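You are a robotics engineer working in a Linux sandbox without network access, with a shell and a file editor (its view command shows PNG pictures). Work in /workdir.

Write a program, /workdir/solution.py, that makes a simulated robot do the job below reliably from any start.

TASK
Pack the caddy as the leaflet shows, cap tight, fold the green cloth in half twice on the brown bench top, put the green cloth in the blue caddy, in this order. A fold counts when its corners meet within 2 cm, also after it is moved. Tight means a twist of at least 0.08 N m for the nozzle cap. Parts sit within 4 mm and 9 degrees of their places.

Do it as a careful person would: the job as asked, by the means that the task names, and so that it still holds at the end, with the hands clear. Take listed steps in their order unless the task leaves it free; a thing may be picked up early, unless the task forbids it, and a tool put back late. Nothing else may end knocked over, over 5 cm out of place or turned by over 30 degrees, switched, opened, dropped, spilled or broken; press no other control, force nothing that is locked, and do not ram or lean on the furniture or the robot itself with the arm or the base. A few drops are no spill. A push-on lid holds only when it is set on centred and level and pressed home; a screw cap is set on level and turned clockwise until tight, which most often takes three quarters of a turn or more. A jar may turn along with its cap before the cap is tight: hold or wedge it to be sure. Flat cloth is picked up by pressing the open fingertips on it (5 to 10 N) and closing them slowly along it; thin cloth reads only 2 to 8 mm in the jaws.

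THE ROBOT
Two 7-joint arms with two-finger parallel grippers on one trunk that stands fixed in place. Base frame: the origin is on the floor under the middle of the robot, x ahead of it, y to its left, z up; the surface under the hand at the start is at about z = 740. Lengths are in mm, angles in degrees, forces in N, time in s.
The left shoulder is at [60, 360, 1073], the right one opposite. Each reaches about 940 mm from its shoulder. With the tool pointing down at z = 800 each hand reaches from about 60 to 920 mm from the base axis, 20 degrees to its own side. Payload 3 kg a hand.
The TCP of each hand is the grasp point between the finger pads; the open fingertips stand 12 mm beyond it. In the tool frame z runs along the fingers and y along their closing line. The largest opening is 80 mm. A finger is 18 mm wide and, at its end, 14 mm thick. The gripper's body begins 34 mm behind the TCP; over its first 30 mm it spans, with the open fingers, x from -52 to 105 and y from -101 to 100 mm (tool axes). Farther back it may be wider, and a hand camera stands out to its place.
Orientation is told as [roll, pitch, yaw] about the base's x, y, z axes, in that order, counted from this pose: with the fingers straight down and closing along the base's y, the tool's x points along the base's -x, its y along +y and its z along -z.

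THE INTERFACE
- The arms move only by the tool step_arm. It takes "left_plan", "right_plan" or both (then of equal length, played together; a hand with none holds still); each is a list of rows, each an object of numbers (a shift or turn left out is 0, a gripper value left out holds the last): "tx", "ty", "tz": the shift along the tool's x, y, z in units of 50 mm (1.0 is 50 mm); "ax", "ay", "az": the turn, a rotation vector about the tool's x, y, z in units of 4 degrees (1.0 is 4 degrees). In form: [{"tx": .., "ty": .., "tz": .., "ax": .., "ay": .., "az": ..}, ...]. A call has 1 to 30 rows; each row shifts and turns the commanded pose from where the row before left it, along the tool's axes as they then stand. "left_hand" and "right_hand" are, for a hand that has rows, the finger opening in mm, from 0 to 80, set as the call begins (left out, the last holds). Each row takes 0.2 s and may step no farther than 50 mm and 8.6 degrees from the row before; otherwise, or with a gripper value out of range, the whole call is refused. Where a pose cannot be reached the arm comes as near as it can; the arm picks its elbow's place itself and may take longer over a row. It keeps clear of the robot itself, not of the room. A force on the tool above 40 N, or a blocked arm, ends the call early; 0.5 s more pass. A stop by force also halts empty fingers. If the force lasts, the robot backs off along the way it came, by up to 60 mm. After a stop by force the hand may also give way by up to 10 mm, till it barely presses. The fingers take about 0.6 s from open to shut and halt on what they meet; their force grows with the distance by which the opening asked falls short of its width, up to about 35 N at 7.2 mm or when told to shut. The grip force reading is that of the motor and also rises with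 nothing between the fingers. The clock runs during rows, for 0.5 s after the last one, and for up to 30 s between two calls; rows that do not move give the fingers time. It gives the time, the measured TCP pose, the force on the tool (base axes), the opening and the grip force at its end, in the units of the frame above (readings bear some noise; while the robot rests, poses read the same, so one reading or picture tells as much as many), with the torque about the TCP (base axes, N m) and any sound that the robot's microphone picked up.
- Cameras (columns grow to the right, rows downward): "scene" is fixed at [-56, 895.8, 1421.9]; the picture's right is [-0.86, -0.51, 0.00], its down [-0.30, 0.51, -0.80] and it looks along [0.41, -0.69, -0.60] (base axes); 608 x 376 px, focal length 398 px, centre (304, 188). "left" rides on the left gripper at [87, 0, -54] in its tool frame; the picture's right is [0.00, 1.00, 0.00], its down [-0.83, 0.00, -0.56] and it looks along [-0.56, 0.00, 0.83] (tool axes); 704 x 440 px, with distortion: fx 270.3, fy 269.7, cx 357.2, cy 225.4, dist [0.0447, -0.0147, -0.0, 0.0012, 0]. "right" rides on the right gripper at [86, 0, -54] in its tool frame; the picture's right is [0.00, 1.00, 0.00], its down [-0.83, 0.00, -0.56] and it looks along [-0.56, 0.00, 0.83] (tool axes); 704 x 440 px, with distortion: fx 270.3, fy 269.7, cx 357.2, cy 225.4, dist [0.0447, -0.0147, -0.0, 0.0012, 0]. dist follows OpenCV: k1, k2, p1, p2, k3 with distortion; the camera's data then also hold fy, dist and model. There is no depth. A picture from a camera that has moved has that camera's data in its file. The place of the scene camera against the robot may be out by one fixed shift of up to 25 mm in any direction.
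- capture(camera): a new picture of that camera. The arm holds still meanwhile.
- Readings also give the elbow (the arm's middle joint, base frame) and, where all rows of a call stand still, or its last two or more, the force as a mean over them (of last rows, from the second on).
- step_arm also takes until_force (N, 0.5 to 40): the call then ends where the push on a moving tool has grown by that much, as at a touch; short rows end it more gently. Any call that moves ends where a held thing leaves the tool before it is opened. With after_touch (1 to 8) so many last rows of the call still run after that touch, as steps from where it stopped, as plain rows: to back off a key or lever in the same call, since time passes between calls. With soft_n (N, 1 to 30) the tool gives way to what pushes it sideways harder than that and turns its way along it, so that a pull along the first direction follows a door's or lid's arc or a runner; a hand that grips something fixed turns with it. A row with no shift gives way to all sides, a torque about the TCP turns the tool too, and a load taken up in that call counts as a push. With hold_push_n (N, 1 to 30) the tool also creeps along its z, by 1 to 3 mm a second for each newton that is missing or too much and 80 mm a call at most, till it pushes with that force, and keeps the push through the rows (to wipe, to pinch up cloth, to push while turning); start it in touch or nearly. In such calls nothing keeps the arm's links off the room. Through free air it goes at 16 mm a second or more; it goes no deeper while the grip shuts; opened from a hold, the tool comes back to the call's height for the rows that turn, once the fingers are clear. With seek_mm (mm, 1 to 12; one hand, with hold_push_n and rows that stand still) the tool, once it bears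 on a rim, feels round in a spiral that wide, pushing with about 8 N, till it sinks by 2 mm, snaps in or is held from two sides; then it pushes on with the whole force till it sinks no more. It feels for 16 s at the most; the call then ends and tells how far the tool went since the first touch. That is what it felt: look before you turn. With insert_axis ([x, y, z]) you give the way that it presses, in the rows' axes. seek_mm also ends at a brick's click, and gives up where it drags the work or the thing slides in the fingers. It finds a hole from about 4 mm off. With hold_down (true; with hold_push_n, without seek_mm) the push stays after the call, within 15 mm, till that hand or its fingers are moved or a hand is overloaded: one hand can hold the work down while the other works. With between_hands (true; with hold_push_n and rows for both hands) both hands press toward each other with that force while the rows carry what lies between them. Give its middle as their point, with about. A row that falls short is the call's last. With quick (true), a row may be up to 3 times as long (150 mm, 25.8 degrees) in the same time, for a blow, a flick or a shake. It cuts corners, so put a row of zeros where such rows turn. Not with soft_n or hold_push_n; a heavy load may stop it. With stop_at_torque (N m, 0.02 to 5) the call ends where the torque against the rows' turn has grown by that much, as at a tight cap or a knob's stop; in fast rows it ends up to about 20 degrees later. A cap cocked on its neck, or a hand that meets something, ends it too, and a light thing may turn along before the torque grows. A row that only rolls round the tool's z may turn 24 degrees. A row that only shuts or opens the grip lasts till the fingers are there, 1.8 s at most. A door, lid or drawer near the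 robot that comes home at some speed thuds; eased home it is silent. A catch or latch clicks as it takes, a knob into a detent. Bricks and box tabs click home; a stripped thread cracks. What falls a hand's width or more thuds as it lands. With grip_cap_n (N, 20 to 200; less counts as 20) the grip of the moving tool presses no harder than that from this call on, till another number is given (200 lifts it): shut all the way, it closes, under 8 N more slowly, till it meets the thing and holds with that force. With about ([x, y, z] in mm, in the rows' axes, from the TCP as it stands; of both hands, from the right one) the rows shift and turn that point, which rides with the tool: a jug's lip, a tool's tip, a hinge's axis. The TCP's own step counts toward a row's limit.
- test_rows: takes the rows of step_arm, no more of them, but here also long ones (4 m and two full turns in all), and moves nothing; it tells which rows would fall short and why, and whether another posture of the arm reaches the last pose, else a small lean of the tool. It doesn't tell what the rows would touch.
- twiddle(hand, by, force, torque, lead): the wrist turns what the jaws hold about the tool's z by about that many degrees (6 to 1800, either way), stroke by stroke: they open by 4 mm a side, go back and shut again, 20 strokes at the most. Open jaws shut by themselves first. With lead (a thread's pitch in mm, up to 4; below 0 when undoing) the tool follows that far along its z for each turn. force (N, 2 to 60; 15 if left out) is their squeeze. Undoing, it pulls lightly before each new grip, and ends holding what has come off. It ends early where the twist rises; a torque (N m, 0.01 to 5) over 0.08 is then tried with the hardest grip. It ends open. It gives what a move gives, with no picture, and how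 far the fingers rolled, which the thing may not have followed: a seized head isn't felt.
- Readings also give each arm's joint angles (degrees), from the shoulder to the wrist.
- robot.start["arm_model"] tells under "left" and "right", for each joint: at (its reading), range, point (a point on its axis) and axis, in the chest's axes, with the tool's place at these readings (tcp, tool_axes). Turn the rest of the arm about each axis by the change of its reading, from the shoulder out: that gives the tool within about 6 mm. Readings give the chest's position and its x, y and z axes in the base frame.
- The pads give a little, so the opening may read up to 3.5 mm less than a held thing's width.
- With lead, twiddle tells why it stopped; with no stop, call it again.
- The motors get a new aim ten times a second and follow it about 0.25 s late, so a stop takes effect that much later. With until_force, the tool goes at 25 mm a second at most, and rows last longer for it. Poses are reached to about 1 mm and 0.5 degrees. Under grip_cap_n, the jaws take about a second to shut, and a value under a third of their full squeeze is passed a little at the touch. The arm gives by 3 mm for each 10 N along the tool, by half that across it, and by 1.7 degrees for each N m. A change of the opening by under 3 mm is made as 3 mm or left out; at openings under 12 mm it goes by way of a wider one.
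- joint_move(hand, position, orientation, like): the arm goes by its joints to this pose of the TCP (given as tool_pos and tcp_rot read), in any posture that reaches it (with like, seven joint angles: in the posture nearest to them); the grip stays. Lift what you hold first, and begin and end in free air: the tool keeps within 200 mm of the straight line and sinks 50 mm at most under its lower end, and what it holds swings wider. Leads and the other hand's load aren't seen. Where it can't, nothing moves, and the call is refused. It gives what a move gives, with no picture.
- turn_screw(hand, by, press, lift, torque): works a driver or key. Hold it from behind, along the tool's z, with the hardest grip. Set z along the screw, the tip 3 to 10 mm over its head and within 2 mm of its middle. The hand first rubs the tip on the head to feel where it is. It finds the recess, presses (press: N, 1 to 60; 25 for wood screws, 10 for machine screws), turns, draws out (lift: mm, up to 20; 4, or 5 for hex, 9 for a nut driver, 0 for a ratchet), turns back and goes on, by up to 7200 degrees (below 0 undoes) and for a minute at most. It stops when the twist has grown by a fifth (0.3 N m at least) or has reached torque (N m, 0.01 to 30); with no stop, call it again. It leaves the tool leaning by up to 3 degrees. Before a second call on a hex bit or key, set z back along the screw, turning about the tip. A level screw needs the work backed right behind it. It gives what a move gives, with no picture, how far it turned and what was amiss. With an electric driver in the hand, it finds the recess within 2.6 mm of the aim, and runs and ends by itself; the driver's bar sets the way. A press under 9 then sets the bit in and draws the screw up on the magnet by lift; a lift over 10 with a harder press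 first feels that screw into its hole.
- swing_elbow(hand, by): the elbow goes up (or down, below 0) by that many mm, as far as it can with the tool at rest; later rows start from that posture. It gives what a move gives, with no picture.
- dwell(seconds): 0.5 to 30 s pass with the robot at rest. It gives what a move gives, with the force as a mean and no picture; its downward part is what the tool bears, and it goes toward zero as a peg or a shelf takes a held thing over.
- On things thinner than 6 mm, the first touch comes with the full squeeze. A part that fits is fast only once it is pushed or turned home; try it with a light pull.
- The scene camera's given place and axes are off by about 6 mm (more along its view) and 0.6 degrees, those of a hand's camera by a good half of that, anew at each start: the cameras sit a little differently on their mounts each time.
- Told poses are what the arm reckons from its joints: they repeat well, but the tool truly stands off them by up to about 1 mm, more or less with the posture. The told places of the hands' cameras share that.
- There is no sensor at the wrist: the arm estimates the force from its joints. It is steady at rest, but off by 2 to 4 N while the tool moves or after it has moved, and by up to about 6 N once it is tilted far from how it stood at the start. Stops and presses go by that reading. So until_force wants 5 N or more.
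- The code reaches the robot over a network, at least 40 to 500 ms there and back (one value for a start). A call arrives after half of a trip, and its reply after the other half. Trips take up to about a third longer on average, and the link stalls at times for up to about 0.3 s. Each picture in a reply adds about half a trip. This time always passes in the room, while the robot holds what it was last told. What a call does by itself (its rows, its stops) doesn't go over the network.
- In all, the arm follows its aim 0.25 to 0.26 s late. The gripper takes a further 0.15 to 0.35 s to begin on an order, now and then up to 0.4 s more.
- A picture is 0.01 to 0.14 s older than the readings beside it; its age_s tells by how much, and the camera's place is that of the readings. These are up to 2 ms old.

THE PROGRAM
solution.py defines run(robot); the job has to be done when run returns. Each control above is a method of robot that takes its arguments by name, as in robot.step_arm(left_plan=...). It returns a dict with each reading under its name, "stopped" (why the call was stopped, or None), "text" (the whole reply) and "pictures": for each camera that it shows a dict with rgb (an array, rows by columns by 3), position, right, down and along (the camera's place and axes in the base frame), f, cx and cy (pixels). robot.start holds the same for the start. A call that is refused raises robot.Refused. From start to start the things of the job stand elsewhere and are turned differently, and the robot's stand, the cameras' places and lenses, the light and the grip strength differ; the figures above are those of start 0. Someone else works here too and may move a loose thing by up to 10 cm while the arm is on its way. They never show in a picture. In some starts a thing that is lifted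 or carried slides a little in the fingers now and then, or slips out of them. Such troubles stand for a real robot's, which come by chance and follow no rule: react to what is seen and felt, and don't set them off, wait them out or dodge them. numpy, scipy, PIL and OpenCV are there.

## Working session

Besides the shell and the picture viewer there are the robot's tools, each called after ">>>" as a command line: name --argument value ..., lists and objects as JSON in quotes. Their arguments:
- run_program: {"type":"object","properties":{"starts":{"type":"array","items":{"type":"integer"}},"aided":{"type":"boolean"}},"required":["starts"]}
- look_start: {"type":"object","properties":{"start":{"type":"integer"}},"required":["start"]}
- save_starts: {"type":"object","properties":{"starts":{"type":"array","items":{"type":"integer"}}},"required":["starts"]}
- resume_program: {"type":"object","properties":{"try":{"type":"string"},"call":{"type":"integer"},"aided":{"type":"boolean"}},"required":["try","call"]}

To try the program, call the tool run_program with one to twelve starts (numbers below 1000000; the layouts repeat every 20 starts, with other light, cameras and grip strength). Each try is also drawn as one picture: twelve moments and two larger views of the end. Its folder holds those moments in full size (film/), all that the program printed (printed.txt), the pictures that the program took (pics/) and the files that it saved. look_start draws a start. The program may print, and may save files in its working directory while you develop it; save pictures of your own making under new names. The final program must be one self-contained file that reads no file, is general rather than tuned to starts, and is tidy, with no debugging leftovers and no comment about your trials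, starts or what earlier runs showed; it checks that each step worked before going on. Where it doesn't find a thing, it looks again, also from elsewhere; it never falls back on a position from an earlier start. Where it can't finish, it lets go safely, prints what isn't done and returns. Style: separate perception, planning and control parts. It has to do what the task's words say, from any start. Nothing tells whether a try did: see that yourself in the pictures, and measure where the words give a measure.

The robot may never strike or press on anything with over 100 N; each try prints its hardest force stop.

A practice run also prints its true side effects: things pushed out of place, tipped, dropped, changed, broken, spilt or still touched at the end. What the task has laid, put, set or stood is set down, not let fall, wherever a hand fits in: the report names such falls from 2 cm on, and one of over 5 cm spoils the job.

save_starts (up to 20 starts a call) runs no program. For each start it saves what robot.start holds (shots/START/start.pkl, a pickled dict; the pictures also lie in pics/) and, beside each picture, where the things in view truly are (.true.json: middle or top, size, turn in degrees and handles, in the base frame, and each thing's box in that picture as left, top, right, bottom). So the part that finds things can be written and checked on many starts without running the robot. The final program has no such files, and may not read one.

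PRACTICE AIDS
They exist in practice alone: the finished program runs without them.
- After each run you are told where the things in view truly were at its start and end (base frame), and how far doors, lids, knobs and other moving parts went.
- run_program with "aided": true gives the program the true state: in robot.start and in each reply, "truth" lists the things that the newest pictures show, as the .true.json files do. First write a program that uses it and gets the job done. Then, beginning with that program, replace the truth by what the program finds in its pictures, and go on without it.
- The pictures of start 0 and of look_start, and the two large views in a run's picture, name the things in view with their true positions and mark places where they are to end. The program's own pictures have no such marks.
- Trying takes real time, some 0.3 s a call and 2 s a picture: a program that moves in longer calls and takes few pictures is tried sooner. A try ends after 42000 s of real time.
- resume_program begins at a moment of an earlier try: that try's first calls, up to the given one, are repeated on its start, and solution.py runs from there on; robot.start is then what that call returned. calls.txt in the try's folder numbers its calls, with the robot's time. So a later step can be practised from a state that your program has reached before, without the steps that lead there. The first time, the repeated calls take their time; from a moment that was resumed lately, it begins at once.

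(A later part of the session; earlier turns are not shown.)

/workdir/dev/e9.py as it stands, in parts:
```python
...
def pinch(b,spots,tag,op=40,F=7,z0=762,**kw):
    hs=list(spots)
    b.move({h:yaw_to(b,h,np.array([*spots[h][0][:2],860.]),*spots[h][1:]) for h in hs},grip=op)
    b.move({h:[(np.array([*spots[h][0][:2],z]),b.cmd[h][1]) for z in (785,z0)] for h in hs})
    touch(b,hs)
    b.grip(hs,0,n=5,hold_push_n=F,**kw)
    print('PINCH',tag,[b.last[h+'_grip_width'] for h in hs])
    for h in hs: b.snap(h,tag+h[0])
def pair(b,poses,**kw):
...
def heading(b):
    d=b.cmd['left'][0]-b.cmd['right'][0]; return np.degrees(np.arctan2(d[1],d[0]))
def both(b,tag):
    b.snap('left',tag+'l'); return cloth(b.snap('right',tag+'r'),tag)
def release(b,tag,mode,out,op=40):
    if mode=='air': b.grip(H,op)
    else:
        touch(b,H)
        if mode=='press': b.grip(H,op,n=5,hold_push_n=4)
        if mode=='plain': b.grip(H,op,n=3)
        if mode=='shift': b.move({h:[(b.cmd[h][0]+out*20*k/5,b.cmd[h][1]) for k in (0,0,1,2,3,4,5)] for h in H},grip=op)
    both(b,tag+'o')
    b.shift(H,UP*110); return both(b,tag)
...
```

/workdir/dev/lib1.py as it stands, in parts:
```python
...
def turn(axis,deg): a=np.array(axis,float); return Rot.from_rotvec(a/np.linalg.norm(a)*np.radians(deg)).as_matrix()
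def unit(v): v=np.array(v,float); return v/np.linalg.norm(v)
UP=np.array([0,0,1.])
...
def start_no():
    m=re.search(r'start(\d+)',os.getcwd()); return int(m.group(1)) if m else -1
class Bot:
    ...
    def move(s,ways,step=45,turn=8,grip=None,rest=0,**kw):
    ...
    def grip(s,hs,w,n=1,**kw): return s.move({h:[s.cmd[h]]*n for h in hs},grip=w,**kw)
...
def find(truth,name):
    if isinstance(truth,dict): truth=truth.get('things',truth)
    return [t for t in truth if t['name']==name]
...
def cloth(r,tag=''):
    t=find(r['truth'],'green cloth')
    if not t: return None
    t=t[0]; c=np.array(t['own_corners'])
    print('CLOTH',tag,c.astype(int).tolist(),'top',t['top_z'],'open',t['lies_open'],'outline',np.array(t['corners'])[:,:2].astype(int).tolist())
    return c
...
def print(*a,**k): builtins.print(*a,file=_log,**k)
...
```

View /workdir/dev/v.png

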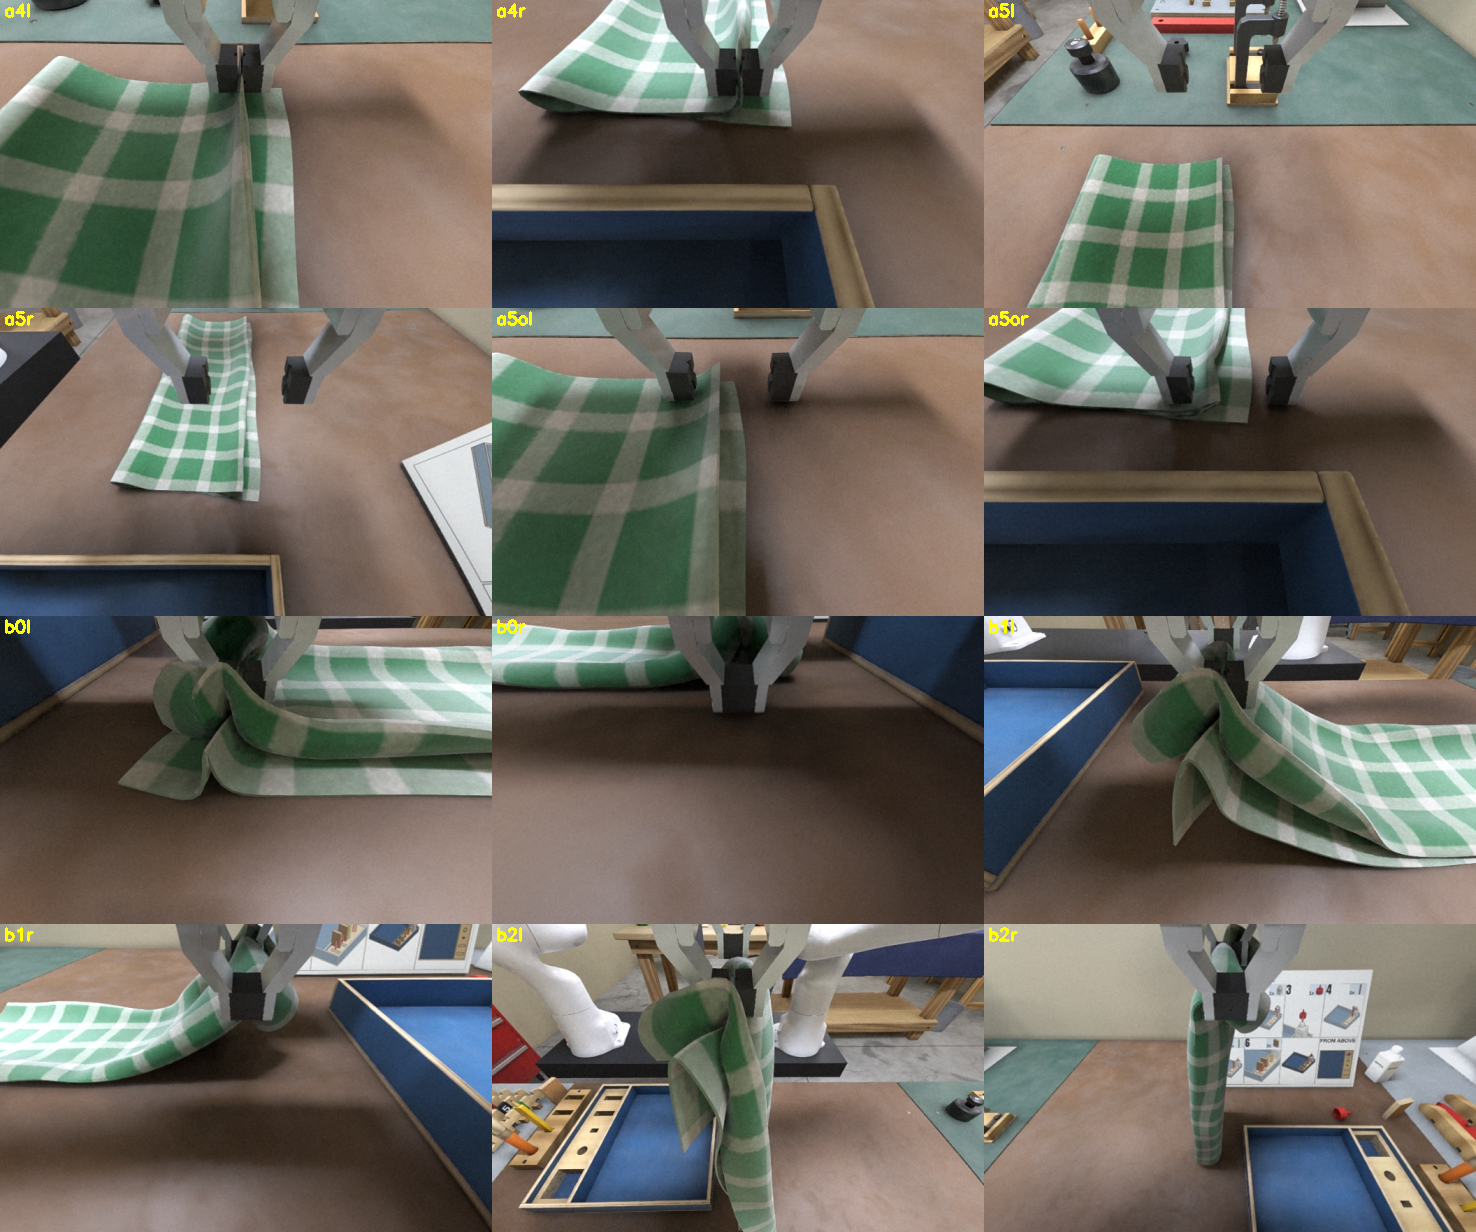

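```bash
cd /workdir
python3 - <<'E'
s=open('dev/e9.py').read()
s=s[:s.index('def release(')]+'''
def lay(b,tag,out,L,start,lean,op,zend=765,floor=740):
    """hanging cloth of length L below the TCP; right hand starts over start, ends L farther along out"""
    a=heading(b); start=np.array([*start,0.]); ax=np.cross(UP,out)
    off=b.cmd['left'][0]-b.cmd['right'][0]; off[2]=0; R={h:b.cmd[h][1] for h in H}
    pts=[(-25,L+20,0),(15,L-8,0),(L*.5,L*.5+10,lean/2),(L-25,45,lean),(L+3,zend-740,lean)]
    b.move({h:[(start+out*s+UP*(floor+z)+off*(h=='left'),turn(ax,t)@R[h]) for s,z,t in pts] for h in H},step=20)
    both(b,tag+'0')
    b.grip(H,op,n=2)
    b.move({h:[(b.cmd[h][0]+out*15+UP*25,b.cmd[h][1]),(b.cmd[h][0]+out*15+UP*110,R[h])] for h in H})
    return both(b,tag+'1')
def run(robot):
    b=Bot(robot); b.yaw={h:0 for h in H}; b.tilt={h:0 for h in H}
    n=start_no()//20
    op1,F,lean,op2,op3,in3=[(40,7,0,60,60,41),(40,10,25,50,60,25),(60,10,0,60,70,46),(60,14,25,70,60,10),(50,10,15,60,50,36),(50,7,35,40,80,30)][n]
    A,B,C,D=cloth(robot.start)
    cad=[t for t in find(robot.start['truth'],'blue caddy') if 'top' in t][0]['top']; cx,cy=cad[0],cad[1]-35
    r,l=(B+C)/2,(A+D)/2; u=unit(l-r); th=np.degrees(np.arctan2(u[1],u[0])); S=18
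    pinch(b,{'right':(r+u*S,th),'left':(l-u*S,th)},'a0',op1,F)
    x0=max(cx-140,410); y0=cy+190
    p=b.cmd['right'][0]; a=heading(b); L=200-op1/2+12
    pair(b,[([p[0],p[1],740+L+25],a),([x0+225,y0+S,740+L+25],90)],step=25,rest=2)
    both(b,'a1')
    A,B,C,D=lay(b,'a2',np.array([-1.,0,0]),L,[x0+200,y0+S],lean,60)
    print('FOLD1',B-C,A-D)
    far=(A+B+C+D)/4; ey=unit(A+D-B-C); ex=np.cross(ey,UP); th=np.degrees(np.arctan2(ex[1],ex[0]))
    e=abs((A+B-C-D)@ex)/4
    pinch(b,{'right':(far-ex*(196-22),th,8),'left':(far-ex*(e+20),th,-8)},'b0',op2,max(F,10),770)
    p=b.cmd['right'][0]; a=heading(b); L=160-op2/2+12
    pair(b,[([p[0],p[1],740+L+25],a),([p[0],y0-15,740+L+25],0)],step=25,rest=2)
    both(b,'b1')
    c=lay(b,'b2',np.array([0,1.,0]),L,[p[0],y0+10],lean,60,768)
    print('FOLD2',np.linalg.norm(c[:,None]-c[None],axis=2).max())
    m=c.mean(0)
    pinch(b,{'right':(m+[-172,152-in3,0],0,8),'left':(m+[-24,152-in3,0],0,-8)},'c0',op3,max(F,10),778)
    W=np.linalg.norm(b.cmd['left'][0]-b.cmd['right'][0])
    p=b.cmd['right'][0]; L=152-in3-op3/2+12
    pair(b,[([p[0],p[1]-30,800],0),([p[0],p[1]-60,740+L+75],0),([cx-W/2,cy-60,740+L+75],0)],step=25,rest=2)
    both(b,'c1')
    c=lay(b,'c2',np.array([0,1.,0]),L,[cx-W/2,cy-40],min(lean,15),op3,772,746)
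    print('FINAL',np.linalg.norm(c[:,None]-c[None],axis=2).max(),(c-[cx,cy+35,0]).tolist())
'''
open('dev/e10.py','w').write(s)
E
cat dev/lib1.py dev/e10.py > solution.py
```

```text
(no output)
```

>>> run_program --starts '[0,20,40,60,80,100]' --aided true

```text
start 0: the program ran to its end; ended at 92 s after 51 calls; force stops 0; side effects: none; picture: runs/012_start0/film.png
truly, at the start (base frame, mm): square bottle middle [741.0, -323.0, 795.0], turned -169.0 degrees; round brush middle [453.0, -270.0, 808.0], turned -90.0 degrees; flat pencil middle [407.0, -270.0, 806.0], turned -90.0 degrees; clamp pad middle [301.0, -324.0, 770.0], turned -11.0 degrees; clamp pad middle [604.0, -280.0, 770.0], turned -74.0 degrees; nozzle cap middle [601.0, -163.0, 755.0], turned -84.0 degrees; green cloth middle [484.0, 323.0, 741.0], its own corners [[299.0, 512.0, 741.0], [262.0, 192.0, 741.0], [662.0, 142.0, 741.0], [698.0, 462.0, 741.0]], 100% lying open; brown bench top top [595.0, 135.0, 740.0], turned -90.0 degrees; blue caddy top [420.0, -25.0, 746.0], turned -90.0 degrees; tip block middle [563.0, -390.0, 760.0], turned -90.0 degrees; root block middle [578.0, -465.0, 757.0], turned -90.0 degrees; green rib middle [371.0, -372.0, 761.0], turned -90.0 degrees; blue caddy middle [420.0, -60.0, 761.0], turned -90.0 degrees; leaflet middle [793.0, -24.0, 873.0], turned -90.0 degrees; black rib middle [366.0, -409.0, 761.0], turned -90.0 degrees; hinge bracket middle [548.0, -520.0, 754.0], turned -90.0 degrees
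truly, at the end (base frame, mm): square bottle middle [741.0, -323.0, 795.0], turned -169.0 degrees; round brush middle [453.0, -270.0, 808.0], turned -90.0 degrees; flat pencil middle [407.0, -270.0, 806.0], turned -90.0 degrees; clamp pad middle [301.0, -324.0, 770.0], turned -11.0 degrees; clamp pad middle [604.0, -280.0, 770.0], turned -74.0 degrees; nozzle cap middle [601.0, -163.0, 755.0], turned -84.0 degrees; green cloth middle [499.0, 288.0, 742.0], its own corners [[591.0, 456.0, 741.0], [595.0, 135.0, 741.0], [599.0, 129.0, 743.0], [595.0, 451.0, 742.0]], 53% lying open; brown bench top top [595.0, 135.0, 740.0], turned -90.0 degrees; blue caddy top [424.0, 2.0, 746.0], turned -89.0 degrees; blue caddy middle [425.0, -33.0, 761.0], turned -89.0 degrees; leaflet middle [793.0, -24.0, 873.0], turned -90.0 degrees; green rib middle [371.0, -372.0, 761.0], turned -90.0 degrees; black rib middle [366.0, -409.0, 761.0], turned -90.0 degrees

start 20: the program ran to its end; ended at 86 s after 51 calls; force stops 0; side effects: none; picture: runs/012_start20/film.png
truly, at the start (base frame, mm): square bottle middle [741.0, -323.0, 795.0], turned -169.0 degrees; round brush middle [453.0, -270.0, 808.0], turned -90.0 degrees; flat pencil middle [407.0, -270.0, 806.0], turned -90.0 degrees; clamp pad middle [301.0, -324.0, 770.0], turned -11.0 degrees; clamp pad middle [604.0, -280.0, 770.0], turned -74.0 degrees; nozzle cap middle [601.0, -163.0, 755.0], turned -84.0 degrees; green cloth middle [484.0, 323.0, 741.0], its own corners [[299.0, 512.0, 741.0], [262.0, 192.0, 741.0], [662.0, 142.0, 741.0], [698.0, 462.0, 741.0]], 100% lying open; brown bench top top [595.0, 135.0, 740.0], turned -90.0 degrees; blue caddy top [420.0, -25.0, 746.0], turned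 -90.0 degrees; tip block middle [563.0, -390.0, 760.0], turned -90.0 degrees; leaflet middle [793.0, -24.0, 873.0], turned -90.0 degrees; root block middle [578.0, -465.0, 757.0], turned -90.0 degrees; blue caddy middle [420.0, -60.0, 761.0], turned -90.0 degrees; hinge bracket middle [548.0, -520.0, 754.0], turned -90.0 degrees; green rib middle [371.0, -372.0, 761.0], turned -90.0 degrees; black rib middle [366.0, -409.0, 761.0], turned -90.0 degrees
truly, at the end (base frame, mm): square bottle middle [741.0, -323.0, 795.0], turned -169.0 degrees; round brush middle [453.0, -270.0, 808.0], turned -90.0 degrees; flat pencil middle [407.0, -270.0, 806.0], turned -90.0 degrees; clamp pad middle [604.0, -280.0, 770.0], turned -74.0 degrees; nozzle cap middle [601.0, -163.0, 755.0], turned -84.0 degrees; green cloth middle [504.0, 287.0, 742.0], its own corners [[596.0, 455.0, 741.0], [600.0, 133.0, 741.0], [603.0, 128.0, 743.0], [599.0, 450.0, 742.0]], 53% lying open; brown bench top top [595.0, 135.0, 740.0], turned -90.0 degrees; blue caddy top [426.0, 1.0, 746.0], turned -88.0 degrees; blue caddy middle [427.0, -34.0, 761.0], turned -88.0 degrees; leaflet middle [793.0, -24.0, 873.0], turned -90.0 degrees; green rib middle [371.0, -372.0, 761.0], turned -90.0 degrees

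start 40: the program ran to its end; ended at 77 s after 51 calls; force stops 0; side effects: none; picture: runs/012_start40/film.png
truly, at the start (base frame, mm): square bottle middle [741.0, -323.0, 795.0], turned -169.0 degrees; round brush middle [453.0, -270.0, 808.0], turned -90.0 degrees; flat pencil middle [407.0, -270.0, 806.0], turned -90.0 degrees; clamp pad middle [301.0, -324.0, 770.0], turned -11.0 degrees; clamp pad middle [604.0, -280.0, 770.0], turned -74.0 degrees; nozzle cap middle [601.0, -163.0, 755.0], turned -84.0 degrees; green cloth middle [484.0, 323.0, 741.0], its own corners [[299.0, 512.0, 741.0], [262.0, 192.0, 741.0], [662.0, 142.0, 741.0], [698.0, 462.0, 741.0]], 100% lying open; brown bench top top [595.0, 135.0, 740.0], turned -90.0 degrees; blue caddy top [420.0, -25.0, 746.0], turned -90.0 degrees; blue caddy middle [420.0, -60.0, 761.0], turned -90.0 degrees; leaflet middle [793.0, -24.0, 873.0], turned -90.0 degrees; tip block middle [563.0, -390.0, 760.0], turned -90.0 degrees; green rib middle [371.0, -372.0, 761.0], turned -90.0 degrees; black rib middle [366.0, -409.0, 761.0], turned -90.0 degrees; red rib middle [377.0, -446.0, 761.0], turned -90.0 degrees; root block middle [578.0, -465.0, 757.0], turned -90.0 degrees
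truly, at the end (base frame, mm): square bottle middle [741.0, -323.0, 795.0], turned -169.0 degrees; round brush middle [453.0, -270.0, 808.0], turned -90.0 degrees; flat pencil middle [407.0, -270.0, 806.0], turned -90.0 degrees; clamp pad middle [301.0, -324.0, 770.0], turned -11.0 degrees; clamp pad middle [604.0, -280.0, 770.0], turned -74.0 degrees; nozzle cap middle [601.0, -163.0, 755.0], turned -84.0 degrees; green cloth middle [509.0, 288.0, 742.0], its own corners [[600.0, 456.0, 741.0], [604.0, 134.0, 741.0], [608.0, 129.0, 743.0], [604.0, 451.0, 742.0]], 53% lying open; brown bench top top [595.0, 135.0, 740.0], turned -90.0 degrees; blue caddy top [420.0, -3.0, 746.0], turned -88.0 degrees; blue caddy middle [421.0, -38.0, 761.0], turned -88.0 degrees; leaflet middle [793.0, -24.0, 873.0], turned -90.0 degrees; green rib middle [371.0, -372.0, 761.0], turned -90.0 degrees; black rib middle [366.0, -409.0, 761.0], turned -90.0 degrees

start 60: the program ran to its end; ended at 85 s after 51 calls; force stops 0; side effects: none; picture: runs/012_start60/film.png
truly, at the start (base frame, mm): square bottle middle [741.0, -323.0, 795.0], turned -169.0 degrees; round brush middle [453.0, -270.0, 808.0], turned -90.0 degrees; flat pencil middle [407.0, -270.0, 806.0], turned -90.0 degrees; clamp pad middle [301.0, -324.0, 770.0], turned -11.0 degrees; clamp pad middle [604.0, -280.0, 770.0], turned -74.0 degrees; nozzle cap middle [601.0, -163.0, 755.0], turned -84.0 degrees; green cloth middle [484.0, 323.0, 741.0], its own corners [[299.0, 512.0, 741.0], [262.0, 192.0, 741.0], [662.0, 142.0, 741.0], [698.0, 462.0, 741.0]], 100% lying open; brown bench top top [595.0, 135.0, 740.0], turned -90.0 degrees; blue caddy top [420.0, -25.0, 746.0],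 turned -90.0 degrees; tip block middle [563.0, -390.0, 760.0], turned -90.0 degrees; root block middle [578.0, -465.0, 757.0], turned -90.0 degrees; leaflet middle [793.0, -24.0, 873.0], turned -90.0 degrees; hinge bracket middle [548.0, -520.0, 754.0], turned -90.0 degrees; blue caddy middle [420.0, -60.0, 761.0], turned -90.0 degrees; green rib middle [371.0, -372.0, 761.0], turned -90.0 degrees; black rib middle [366.0, -409.0, 761.0], turned -90.0 degrees
truly, at the end (base frame, mm): square bottle middle [741.0, -323.0, 795.0], turned -169.0 degrees; round brush middle [453.0, -270.0, 808.0], turned -90.0 degrees; flat pencil middle [407.0, -270.0, 806.0], turned -90.0 degrees; clamp pad middle [604.0, -280.0, 770.0], turned -74.0 degrees; nozzle cap middle [601.0, -163.0, 755.0], turned -84.0 degrees; green cloth middle [514.0, 290.0, 742.0], its own corners [[608.0, 456.0, 741.0], [608.0, 135.0, 741.0], [608.0, 132.0, 743.0], [608.0, 452.0, 743.0]], 51% lying open; brown bench top top [595.0, 135.0, 740.0], turned -90.0 degrees; blue caddy top [432.0, 21.0, 747.0], turned -88.0 degrees; blue caddy middle [434.0, -14.0, 762.0], turned -88.0 degrees; leaflet middle [793.0, -24.0, 873.0], turned -90.0 degrees; green rib middle [371.0, -372.0, 761.0], turned -90.0 degrees

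start 80: the program ran to its end; ended at 78 s after 51 calls; force stops 0; side effects: none; picture: runs/012_start80/film.png
truly, at the start (base frame, mm): square bottle middle [740.0, -323.0, 795.0], turned -169.0 degrees; round brush middle [453.0, -270.0, 808.0], turned -90.0 degrees; flat pencil middle [407.0, -270.0, 806.0], turned -90.0 degrees; clamp pad middle [301.0, -324.0, 770.0], turned -11.0 degrees; clamp pad middle [603.0, -280.0, 770.0], turned -74.0 degrees; nozzle cap middle [601.0, -163.0, 755.0], turned -84.0 degrees; green cloth middle [484.0, 323.0, 741.0], its own corners [[299.0, 512.0, 741.0], [262.0, 192.0, 741.0], [662.0, 142.0, 741.0], [698.0, 461.0, 741.0]], 100% lying open; brown bench top top [595.0, 135.0, 740.0], turned -90.0 degrees; blue caddy top [420.0, -25.0, 746.0], turned -90.0 degrees; blue caddy middle [420.0, -60.0, 761.0], turned -90.0 degrees; tip block middle [562.0, -391.0, 760.0], turned -90.0 degrees; green rib middle [371.0, -372.0, 761.0], turned -90.0 degrees; black rib middle [366.0, -409.0, 761.0], turned -90.0 degrees; leaflet middle [793.0, -25.0, 873.0], turned -90.0 degrees; root block middle [578.0, -465.0, 757.0], turned -90.0 degrees; red rib middle [376.0, -446.0, 761.0], turned -90.0 degrees
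truly, at the end (base frame, mm): square bottle middle [740.0, -323.0, 795.0], turned -169.0 degrees; round brush middle [453.0, -270.0, 808.0], turned -90.0 degrees; flat pencil middle [407.0, -270.0, 806.0], turned -90.0 degrees; clamp pad middle [603.0, -280.0, 770.0], turned -74.0 degrees; nozzle cap middle [601.0, -163.0, 755.0], turned -84.0 degrees; green cloth middle [509.0, 287.0, 742.0], its own corners [[603.0, 453.0, 741.0], [602.0, 131.0, 741.0], [606.0, 127.0, 743.0], [604.0, 449.0, 742.0]], 52% lying open; brown bench top top [595.0, 135.0, 740.0], turned -90.0 degrees; blue caddy top [426.0, -4.0, 746.0], turned -89.0 degrees; blue caddy middle [426.0, -39.0, 761.0], turned -89.0 degrees; leaflet middle [793.0, -25.0, 873.0], turned -90.0 degrees; green rib middle [371.0, -372.0, 761.0], turned -90.0 degrees

start 100: the program ran to its end; ended at 87 s after 51 calls; force stops 1, the hardest at 52 N; side effects: none; picture: runs/012_start100/film.png
truly, at the start (base frame, mm): square bottle middle [741.0, -323.0, 795.0], turned -169.0 degrees; round brush middle [453.0, -270.0, 808.0], turned -90.0 degrees; flat pencil middle [407.0, -270.0, 806.0], turned -90.0 degrees; clamp pad middle [301.0, -324.0, 770.0], turned -11.0 degrees; clamp pad middle [604.0, -280.0, 770.0], turned -74.0 degrees; nozzle cap middle [601.0, -163.0, 755.0], turned -84.0 degrees; green cloth middle [484.0, 323.0, 741.0], its own corners [[299.0, 512.0, 741.0], [262.0, 192.0, 741.0], [662.0, 142.0, 741.0], [698.0, 462.0, 741.0]], 100% lying open; brown bench top top [595.0, 135.0, 740.0], turned -90.0 degrees; blue caddy top [420.0, -25.0, 746.0], turned -90.0 degrees; tip block middle [563.0, -390.0, 760.0], turned -90.0 degrees; root block middle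 [578.0, -465.0, 757.0], turned -90.0 degrees; blue caddy middle [420.0, -60.0, 761.0], turned -90.0 degrees; green rib middle [371.0, -372.0, 761.0], turned -90.0 degrees; leaflet middle [793.0, -24.0, 873.0], turned -90.0 degrees; black rib middle [366.0, -409.0, 761.0], turned -90.0 degrees; hinge bracket middle [548.0, -520.0, 754.0], turned -90.0 degrees
truly, at the end (base frame, mm): square bottle middle [741.0, -323.0, 795.0], turned -169.0 degrees; round brush middle [453.0, -270.0, 808.0], turned -90.0 degrees; flat pencil middle [407.0, -270.0, 806.0], turned -90.0 degrees; clamp pad middle [301.0, -324.0, 770.0], turned -11.0 degrees; clamp pad middle [604.0, -280.0, 770.0], turned -74.0 degrees; nozzle cap middle [601.0, -163.0, 755.0], turned -84.0 degrees; green cloth middle [511.0, 287.0, 742.0], its own corners [[603.0, 455.0, 741.0], [608.0, 133.0, 741.0], [609.0, 129.0, 743.0], [604.0, 450.0, 742.0]], 53% lying open; brown bench top top [595.0, 135.0, 740.0], turned -90.0 degrees; blue caddy top [420.0, -25.0, 746.0], turned -90.0 degrees; blue caddy middle [420.0, -60.0, 761.0], turned -90.0 degrees; leaflet middle [793.0, -24.0, 873.0], turned -90.0 degrees; green rib middle [371.0, -372.0, 761.0], turned -90.0 degrees; black rib middle [366.0, -409.0, 761.0], turned -90.0 degrees; tip block middle [563.0, -390.0, 760.0], turned -90.0 degrees; red rib middle [377.0, -446.0, 761.0], turned -90.0 degrees; blue rib middle [369.0, -483.0, 761.0], turned -90.0 degrees
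```

```bash
cd /workdir; for d in runs/012_*; do echo $d; grep -E "FOLD|FINAL|PINCH|CLOTH (a1|a21|b1|b21|c21)|TXT.*reach" $d/log.txt | sed 's/outline.*//' | cut -c1-200; done
```

```text
runs/012_start0
PINCH a0 [2.8, 2.8]
CLOTH a1 [[629, 455, 756], [631, 134, 756], [634, 129, 756], [642, 448, 758]] top 956.0 open 0.07 
CLOTH a21 [[591, 456, 741], [595, 135, 741], [599, 129, 743], [595, 451, 742]] top 756.0 open 0.53 
FOLD1 [-4.  6. -2.] [-4.  5. -1.]
   TXT ['left hand out of reach, approached as far as the arm can: row 2 (row 2: the arm would meet the other arm; short by 13.0 mm and 0.0 degrees)', 'right hand out of reach, approached as far as th
PINCH b0 [0.0, 0.0]
   TXT ['left hand out of reach, approached as far as the arm can: row 17 (row 17: the arm would meet the other arm; short by 11.0 mm and 2.0 degrees)']
CLOTH b1 [[591, 456, 741], [595, 135, 741], [599, 129, 743], [595, 451, 742]] top 756.0 open 0.53 
   TXT ['right hand out of reach, approached as far as the arm can: row 8 (row 8: the arm would meet the other arm; short by 12.0 mm and 0.0 degrees)']
CLOTH b21 [[591, 456, 741], [595, 135, 741], [599, 129, 743], [595, 451, 742]] top 756.0 open 0.53 
FOLD2 327.1039590099759
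   TXT ['right hand out of reach, approached as far as the arm can: row 3 (row 3: the arm would meet the other arm; short by 7.0 mm and 6.0 degrees)']
   TXT ['right hand out of reach, approached as far as the arm can: row 1 (row 1: the arm would meet the other arm; short by 34.0 mm and 0.0 degrees)']
PINCH c0 [0.0, 0.0]
   TXT ['left hand out of reach, approached as far as the arm can: row 2 (row 2: the arm would meet the other arm; short by 15.0 mm and 3.0 degrees)']
CLOTH c21 [[591, 456, 741], [595, 135, 741], [599, 129, 743], [595, 451, 742]] top 756.0 open 0.53 
FINAL 327.1039590099759 [[171.0, 481.0, 741.0], [175.0, 160.0, 741.0], [179.0, 154.0, 743.0], [175.0, 476.0, 742.0]]
runs/012_start100
PINCH a0 [2.2, 3.0]
CLOTH a1 [[630, 454, 754], [623, 133, 753], [631, 128, 753], [639, 447, 755]] top 952.0 open 0.06 
CLOTH a21 [[603, 455, 741], [608, 133, 741], [609, 129, 743], [604, 450, 742]] top 757.0 open 0.53 
FOLD1 [-1.  4. -2.] [-1.  5. -1.]
   TXT ['right hand out of reach, approached as far as the arm can: row 7 (row 7: the arm would meet the other arm; short by 5.0 mm and 3.0 degrees)']
PINCH b0 [0.0, 0.0]
   TXT ['left hand out of reach, approached as far as the arm can: row 14 (row 14: the arm would meet the other arm; short by 6.0 mm and 1.0 degrees)']
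CLOTH b1 [[603, 455, 741], [608, 133, 741], [609, 129, 743], [604, 450, 742]] top 757.0 open 0.53 
   TXT ['right hand out of reach, approached as far as the arm can: row 6 (row 6: the arm would meet the other arm; short by 12.0 mm and 2.0 degrees)']
CLOTH b21 [[603, 455, 741], [608, 133, 741], [609, 129, 743], [604, 450, 742]] top 757.0 open 0.53 
FOLD2 326.0613439216615
   TXT ['right hand out of reach, approached as far as the arm can: row 2 (row 2: the arm would meet the other arm; short by 3.0 mm and 3.0 degrees)']
   TXT ['right hand out of reach, approached as far as the arm can: row 1 (row 1: the arm would meet the other arm; short by 23.0 mm and 0.0 degrees)']
PINCH c0 [0.0, 0.0]
   TXT ['left hand out of reach, approached as far as the arm can: row 3 (row 3: the arm would meet the other arm; short by 13.0 mm and 1.0 degrees)']
   TXT ['left hand out of reach, approached as far as the arm can: row 18 (row 18: joint 1 at its end (1 is at the shoulder); short by 9.0 mm and 0.0 degrees)']
CLOTH c21 [[603, 455, 741], [608, 133, 741], [609, 129, 743], [604, 450, 742]] top 757.0 open 0.53 
FINAL 326.0613439216615 [[183.0, 480.0, 741.0], [188.0, 158.0, 741.0], [189.0, 154.0, 743.0], [184.0, 475.0, 742.0]]
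runs/012_start20
PINCH a0 [2.7, 2.7]
CLOTH a1 [[635, 455, 757], [633, 134, 753], [638, 129, 753], [648, 448, 759]] top 954.0 open 0.06 
CLOTH a21 [[596, 455, 741], [600, 133, 741], [603, 128, 743], [599, 450, 742]] top 757.0 open 0.53 
FOLD1 [-3.  5. -2.] [-3.  5. -1.]
   TXT ['left hand out of reach, approached as far as the arm can: row 3 (row 3: the arm would meet the other arm; short by 13.0 mm and 0.0 degrees)', 'right hand out of reach, approached as far as th
PINCH b0 [0.0, 0.0]
   TXT ['left hand out of reach, approached as far as the arm can: row 20 (row 20: the arm would meet the other arm; short by 12.0 mm and 2.0 degrees)']
CLOTH b1 [[596, 455, 741], [600, 133, 741], [603, 128, 743], [599, 450, 742]] top 757.0 open 0.53 
   TXT ['right hand out of reach, approached as far as the arm can: row 5 (row 5: the arm would meet the other arm; short by 3.0 mm and 0.0 degrees)']
CLOTH b21 [[596, 455, 741], [600, 133, 741], [603, 128, 743], [599, 450, 742]] top 757.0 open 0.53 
FOLD2 327.0810297158794
   TXT ['right hand out of reach, approached as far as the arm can: row 3 (row 3: the arm would meet the other arm; short by 6.0 mm and 6.0 degrees)']
   TXT ['right hand out of reach, approached as far as the arm can: row 1 (row 1: the arm would meet the other arm; short by 35.0 mm and 0.0 degrees)']
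PINCH c0 [0.0, 0.0]
   TXT ['left hand out of reach, approached as far as the arm can: row 4 (row 4: the arm would meet the other arm; short by 12.0 mm and 2.0 degrees)']
CLOTH c21 [[596, 455, 741], [600, 133, 741], [603, 128, 743], [599, 450, 742]] top 757.0 open 0.53 
FINAL 327.0810297158794 [[176.0, 480.0, 741.0], [180.0, 158.0, 741.0], [183.0, 153.0, 743.0], [179.0, 475.0, 742.0]]
runs/012_start40
PINCH a0 [2.8, 3.1]
CLOTH a1 [[634, 455, 746], [638, 134, 744], [645, 130, 745], [648, 447, 749]] top 944.0 open 0.07 
CLOTH a21 [[600, 456, 741], [604, 134, 741], [608, 129, 743], [604, 451, 742]] top 756.0 open 0.53 
FOLD1 [-4.  5. -2.] [-4.  5. -1.]
   TXT ['left hand out of reach, approached as far as the arm can: row 2 (row 2: the arm would meet the other arm; short by 14.0 mm and 0.0 degrees)', 'right hand out of reach, approached as far as th
PINCH b0 [0.0, 0.0]
   TXT ['left hand out of reach, approached as far as the arm can: row 13 (row 13: the arm would meet the other arm; short by 11.0 mm and 2.0 degrees)']
CLOTH b1 [[600, 456, 741], [604, 134, 741], [608, 129, 743], [604, 451, 742]] top 756.0 open 0.53 
   TXT ['right hand out of reach, approached as far as the arm can: row 8 (row 8: the arm would meet the other arm; short by 13.0 mm and 0.0 degrees)']
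CLOTH b21 [[600, 456, 741], [604, 134, 741], [608, 129, 743], [604, 451, 742]] top 756.0 open 0.53 
FOLD2 327.1039590099759
   TXT ['right hand out of reach, approached as far as the arm can: row 2 (row 2: the arm would meet the other arm; short by 3.0 mm and 3.0 degrees)']
   TXT ['right hand out of reach, approached as far as the arm can: row 1 (row 1: the arm would meet the other arm; short by 35.0 mm and 0.0 degrees)']
PINCH c0 [0.0, 0.0]
   TXT ['left hand out of reach, approached as far as the arm can: row 2 (row 2: the arm would meet the other arm; short by 17.0 mm and 3.0 degrees)']
CLOTH c21 [[600, 456, 741], [604, 134, 741], [608, 129, 743], [604, 451, 742]] top 756.0 open 0.53 
FINAL 327.1039590099759 [[180.0, 481.0, 741.0], [184.0, 159.0, 741.0], [188.0, 154.0, 743.0], [184.0, 476.0, 742.0]]
runs/012_start60
PINCH a0 [5.2, 2.6]
CLOTH a1 [[626, 456, 746], [635, 135, 741], [637, 129, 742], [645, 447, 748]] top 943.0 open 0.08 
CLOTH a21 [[608, 456, 741], [610, 134, 741], [612, 130, 743], [608, 452, 743]] top 756.0 open 0.52 
FOLD1 [-2.  4. -2.] [ 0.  4. -2.]
   TXT ['right hand out of reach, approached as far as the arm can: row 8 (row 8: the arm would meet the other arm; short by 11.0 mm and 7.0 degrees)']
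   TXT ['left hand out of reach, approached as far as the arm can: row 2 (row 2: the arm would meet the other arm; short by 14.0 mm and 0.0 degrees)', 'right hand out of reach, approached as far as th
PINCH b0 [0.0, 0.0]
   TXT ['left hand out of reach, approached as far as the arm can: row 13 (row 13: the arm would meet the other arm; short by 13.0 mm and 2.0 degrees)']
CLOTH b1 [[608, 456, 741], [610, 134, 741], [612, 130, 743], [608, 452, 743]] top 756.0 open 0.52 
   TXT ['right hand out of reach, approached as far as the arm can: row 6 (row 6: the arm would meet the other arm; short by 3.0 mm and 1.0 degrees)']
CLOTH b21 [[608, 456, 741], [610, 134, 741], [612, 130, 743], [608, 452, 743]] top 756.0 open 0.52 
FOLD2 326.0306734035925
   TXT ['right hand out of reach, approached as far as the arm can: row 3 (row 3: the arm would meet the other arm; short by 8.0 mm and 6.0 degrees)']
   TXT ['right hand out of reach, approached as far as the arm can: row 1 (row 1: the arm would meet the other arm; short by 36.0 mm and 0.0 degrees)']
PINCH c0 [0.0, 0.0]
   TXT ['left hand out of reach, approached as far as the arm can: row 3 (row 3: the arm would meet the other arm; short by 15.0 mm and 2.0 degrees)']
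CLOTH c21 [[608, 456, 741], [608, 135, 741], [608, 132, 743], [608, 452, 743]] top 757.0 open 0.51 
FINAL 324.0061727807049 [[188.0, 481.0, 741.0], [188.0, 160.0, 741.0], [188.0, 157.0, 743.0], [188.0, 477.0, 743.0]]
runs/012_start80
PINCH a0 [2.8, 2.8]
CLOTH a1 [[633, 458, 752], [632, 136, 747], [636, 132, 747], [644, 450, 755]] top 950.0 open 0.06 
CLOTH a21 [[603, 453, 741], [602, 131, 741], [606, 127, 743], [604, 449, 742]] top 757.0 open 0.52 
FOLD1 [-4.  4. -2.] [-1.  4. -1.]
   TXT ['left hand out of reach, approached as far as the arm can: row 2 (row 2: the arm would meet the other arm; short by 13.0 mm and 0.0 degrees)', 'right hand out of reach, approached as far as th
PINCH b0 [0.0, 0.0]
   TXT ['left hand out of reach, approached as far as the arm can: row 17 (row 17: the arm would meet the other arm; short by 12.0 mm and 2.0 degrees)']
CLOTH b1 [[603, 453, 741], [602, 131, 741], [606, 127, 743], [604, 449, 742]] top 757.0 open 0.52 
   TXT ['right hand out of reach, approached as far as the arm can: row 7 (row 7: the arm would meet the other arm; short by 4.0 mm and 0.0 degrees)']
CLOTH b21 [[603, 453, 741], [602, 131, 741], [606, 127, 743], [604, 449, 742]] top 757.0 open 0.52 
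FOLD2 326.0199380406051
   TXT ['right hand out of reach, approached as far as the arm can: row 3 (row 3: the arm would meet the other arm; short by 7.0 mm and 6.0 degrees)']
   TXT ['right hand out of reach, approached as far as the arm can: row 1 (row 1: the arm would meet the other arm; short by 38.0 mm and 0.0 degrees)']
PINCH c0 [0.0, 0.0]
   TXT ['left hand out of reach, approached as far as the arm can: row 2 (row 2: the arm would meet the other arm; short by 7.0 mm and 1.0 degrees)']
CLOTH c21 [[603, 453, 741], [602, 131, 741], [606, 127, 743], [604, 449, 742]] top 757.0 open 0.52 
FINAL 326.0199380406051 [[183.0, 478.0, 741.0], [182.0, 156.0, 741.0], [186.0, 152.0, 743.0], [184.0, 474.0, 742.0]]
```

```bash
cd /workdir
python3 - <<'E'
s=open('dev/e10.py').read()
s=s[:s.index("    x0=max(cx-140")]+'''    xm=max(cx+15,510); y0=max(cy+190,60); W=np.linalg.norm(b.cmd['left'][0]-b.cmd['right'][0])
    p=b.cmd['right'][0]; a=heading(b); L=200-op1/2+12
    pair(b,[([p[0],p[1],740+L+25],a),([xm-W/2,y0-25,740+L+25],0)],step=25,rest=2)
    both(b,'a1')
    A,B,C,D=lay(b,'a2',np.array([0,1.,0]),L,[xm-W/2,y0-10],lean,60)
    print('FOLD1',B-C,A-D)
    o=(A+B+C+D)/4; ex=unit(A+D-B-C); ey=np.cross(UP,ex); th=np.degrees(np.arctan2(ey[1],ey[0]))
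    e=abs((A+B-C-D)@ey)/4
    pinch(b,{'right':(o+ey*(e+20),th,10),'left':(o+ey*(196-22),th,-10)},'b0',op2,max(F,10),770)
    p=b.cmd['right'][0]; a=heading(b); L=160-op2/2+12
    pair(b,[([p[0],p[1],740+L+25],a),([665,p[1],740+L+25],90)],step=25,rest=2)
    both(b,'b1')
    c=lay(b,'b2',np.array([-1.,0,0]),L,[645,p[1]],lean,60,768)
    print('FOLD2',np.linalg.norm(c[:,None]-c[None],axis=2).max())
    m=c.mean(0)
    pinch(b,{'right':(m+[-152+in3,24,0],90,10),'left':(m+[-152+in3,172,0],90,-10)},'c0',op3,max(F,10),780)
    W=np.linalg.norm(b.cmd['left'][0]-b.cmd['right'][0])
    p=b.cmd['right'][0]; L=152-in3-op3/2+12
    pair(b,[([p[0]+30,p[1],800],90),([p[0]+60,p[1],740+L+85],90),([cx-W/2,cy-45,740+L+85],0)],step=25,rest=2)
    both(b,'c1')
    c=lay(b,'c2',np.array([0,1.,0]),L,[cx-W/2,cy-35],min(lean,10),op3,776,746)
    print('FINAL',np.linalg.norm(c[:,None]-c[None],axis=2).max(),(c-[cx,cy+35,0]).tolist())
'''
open('dev/e10.py','w').write(s)
E
cat dev/lib1.py dev/e10.py > solution.py
```

```text
(no output)
```

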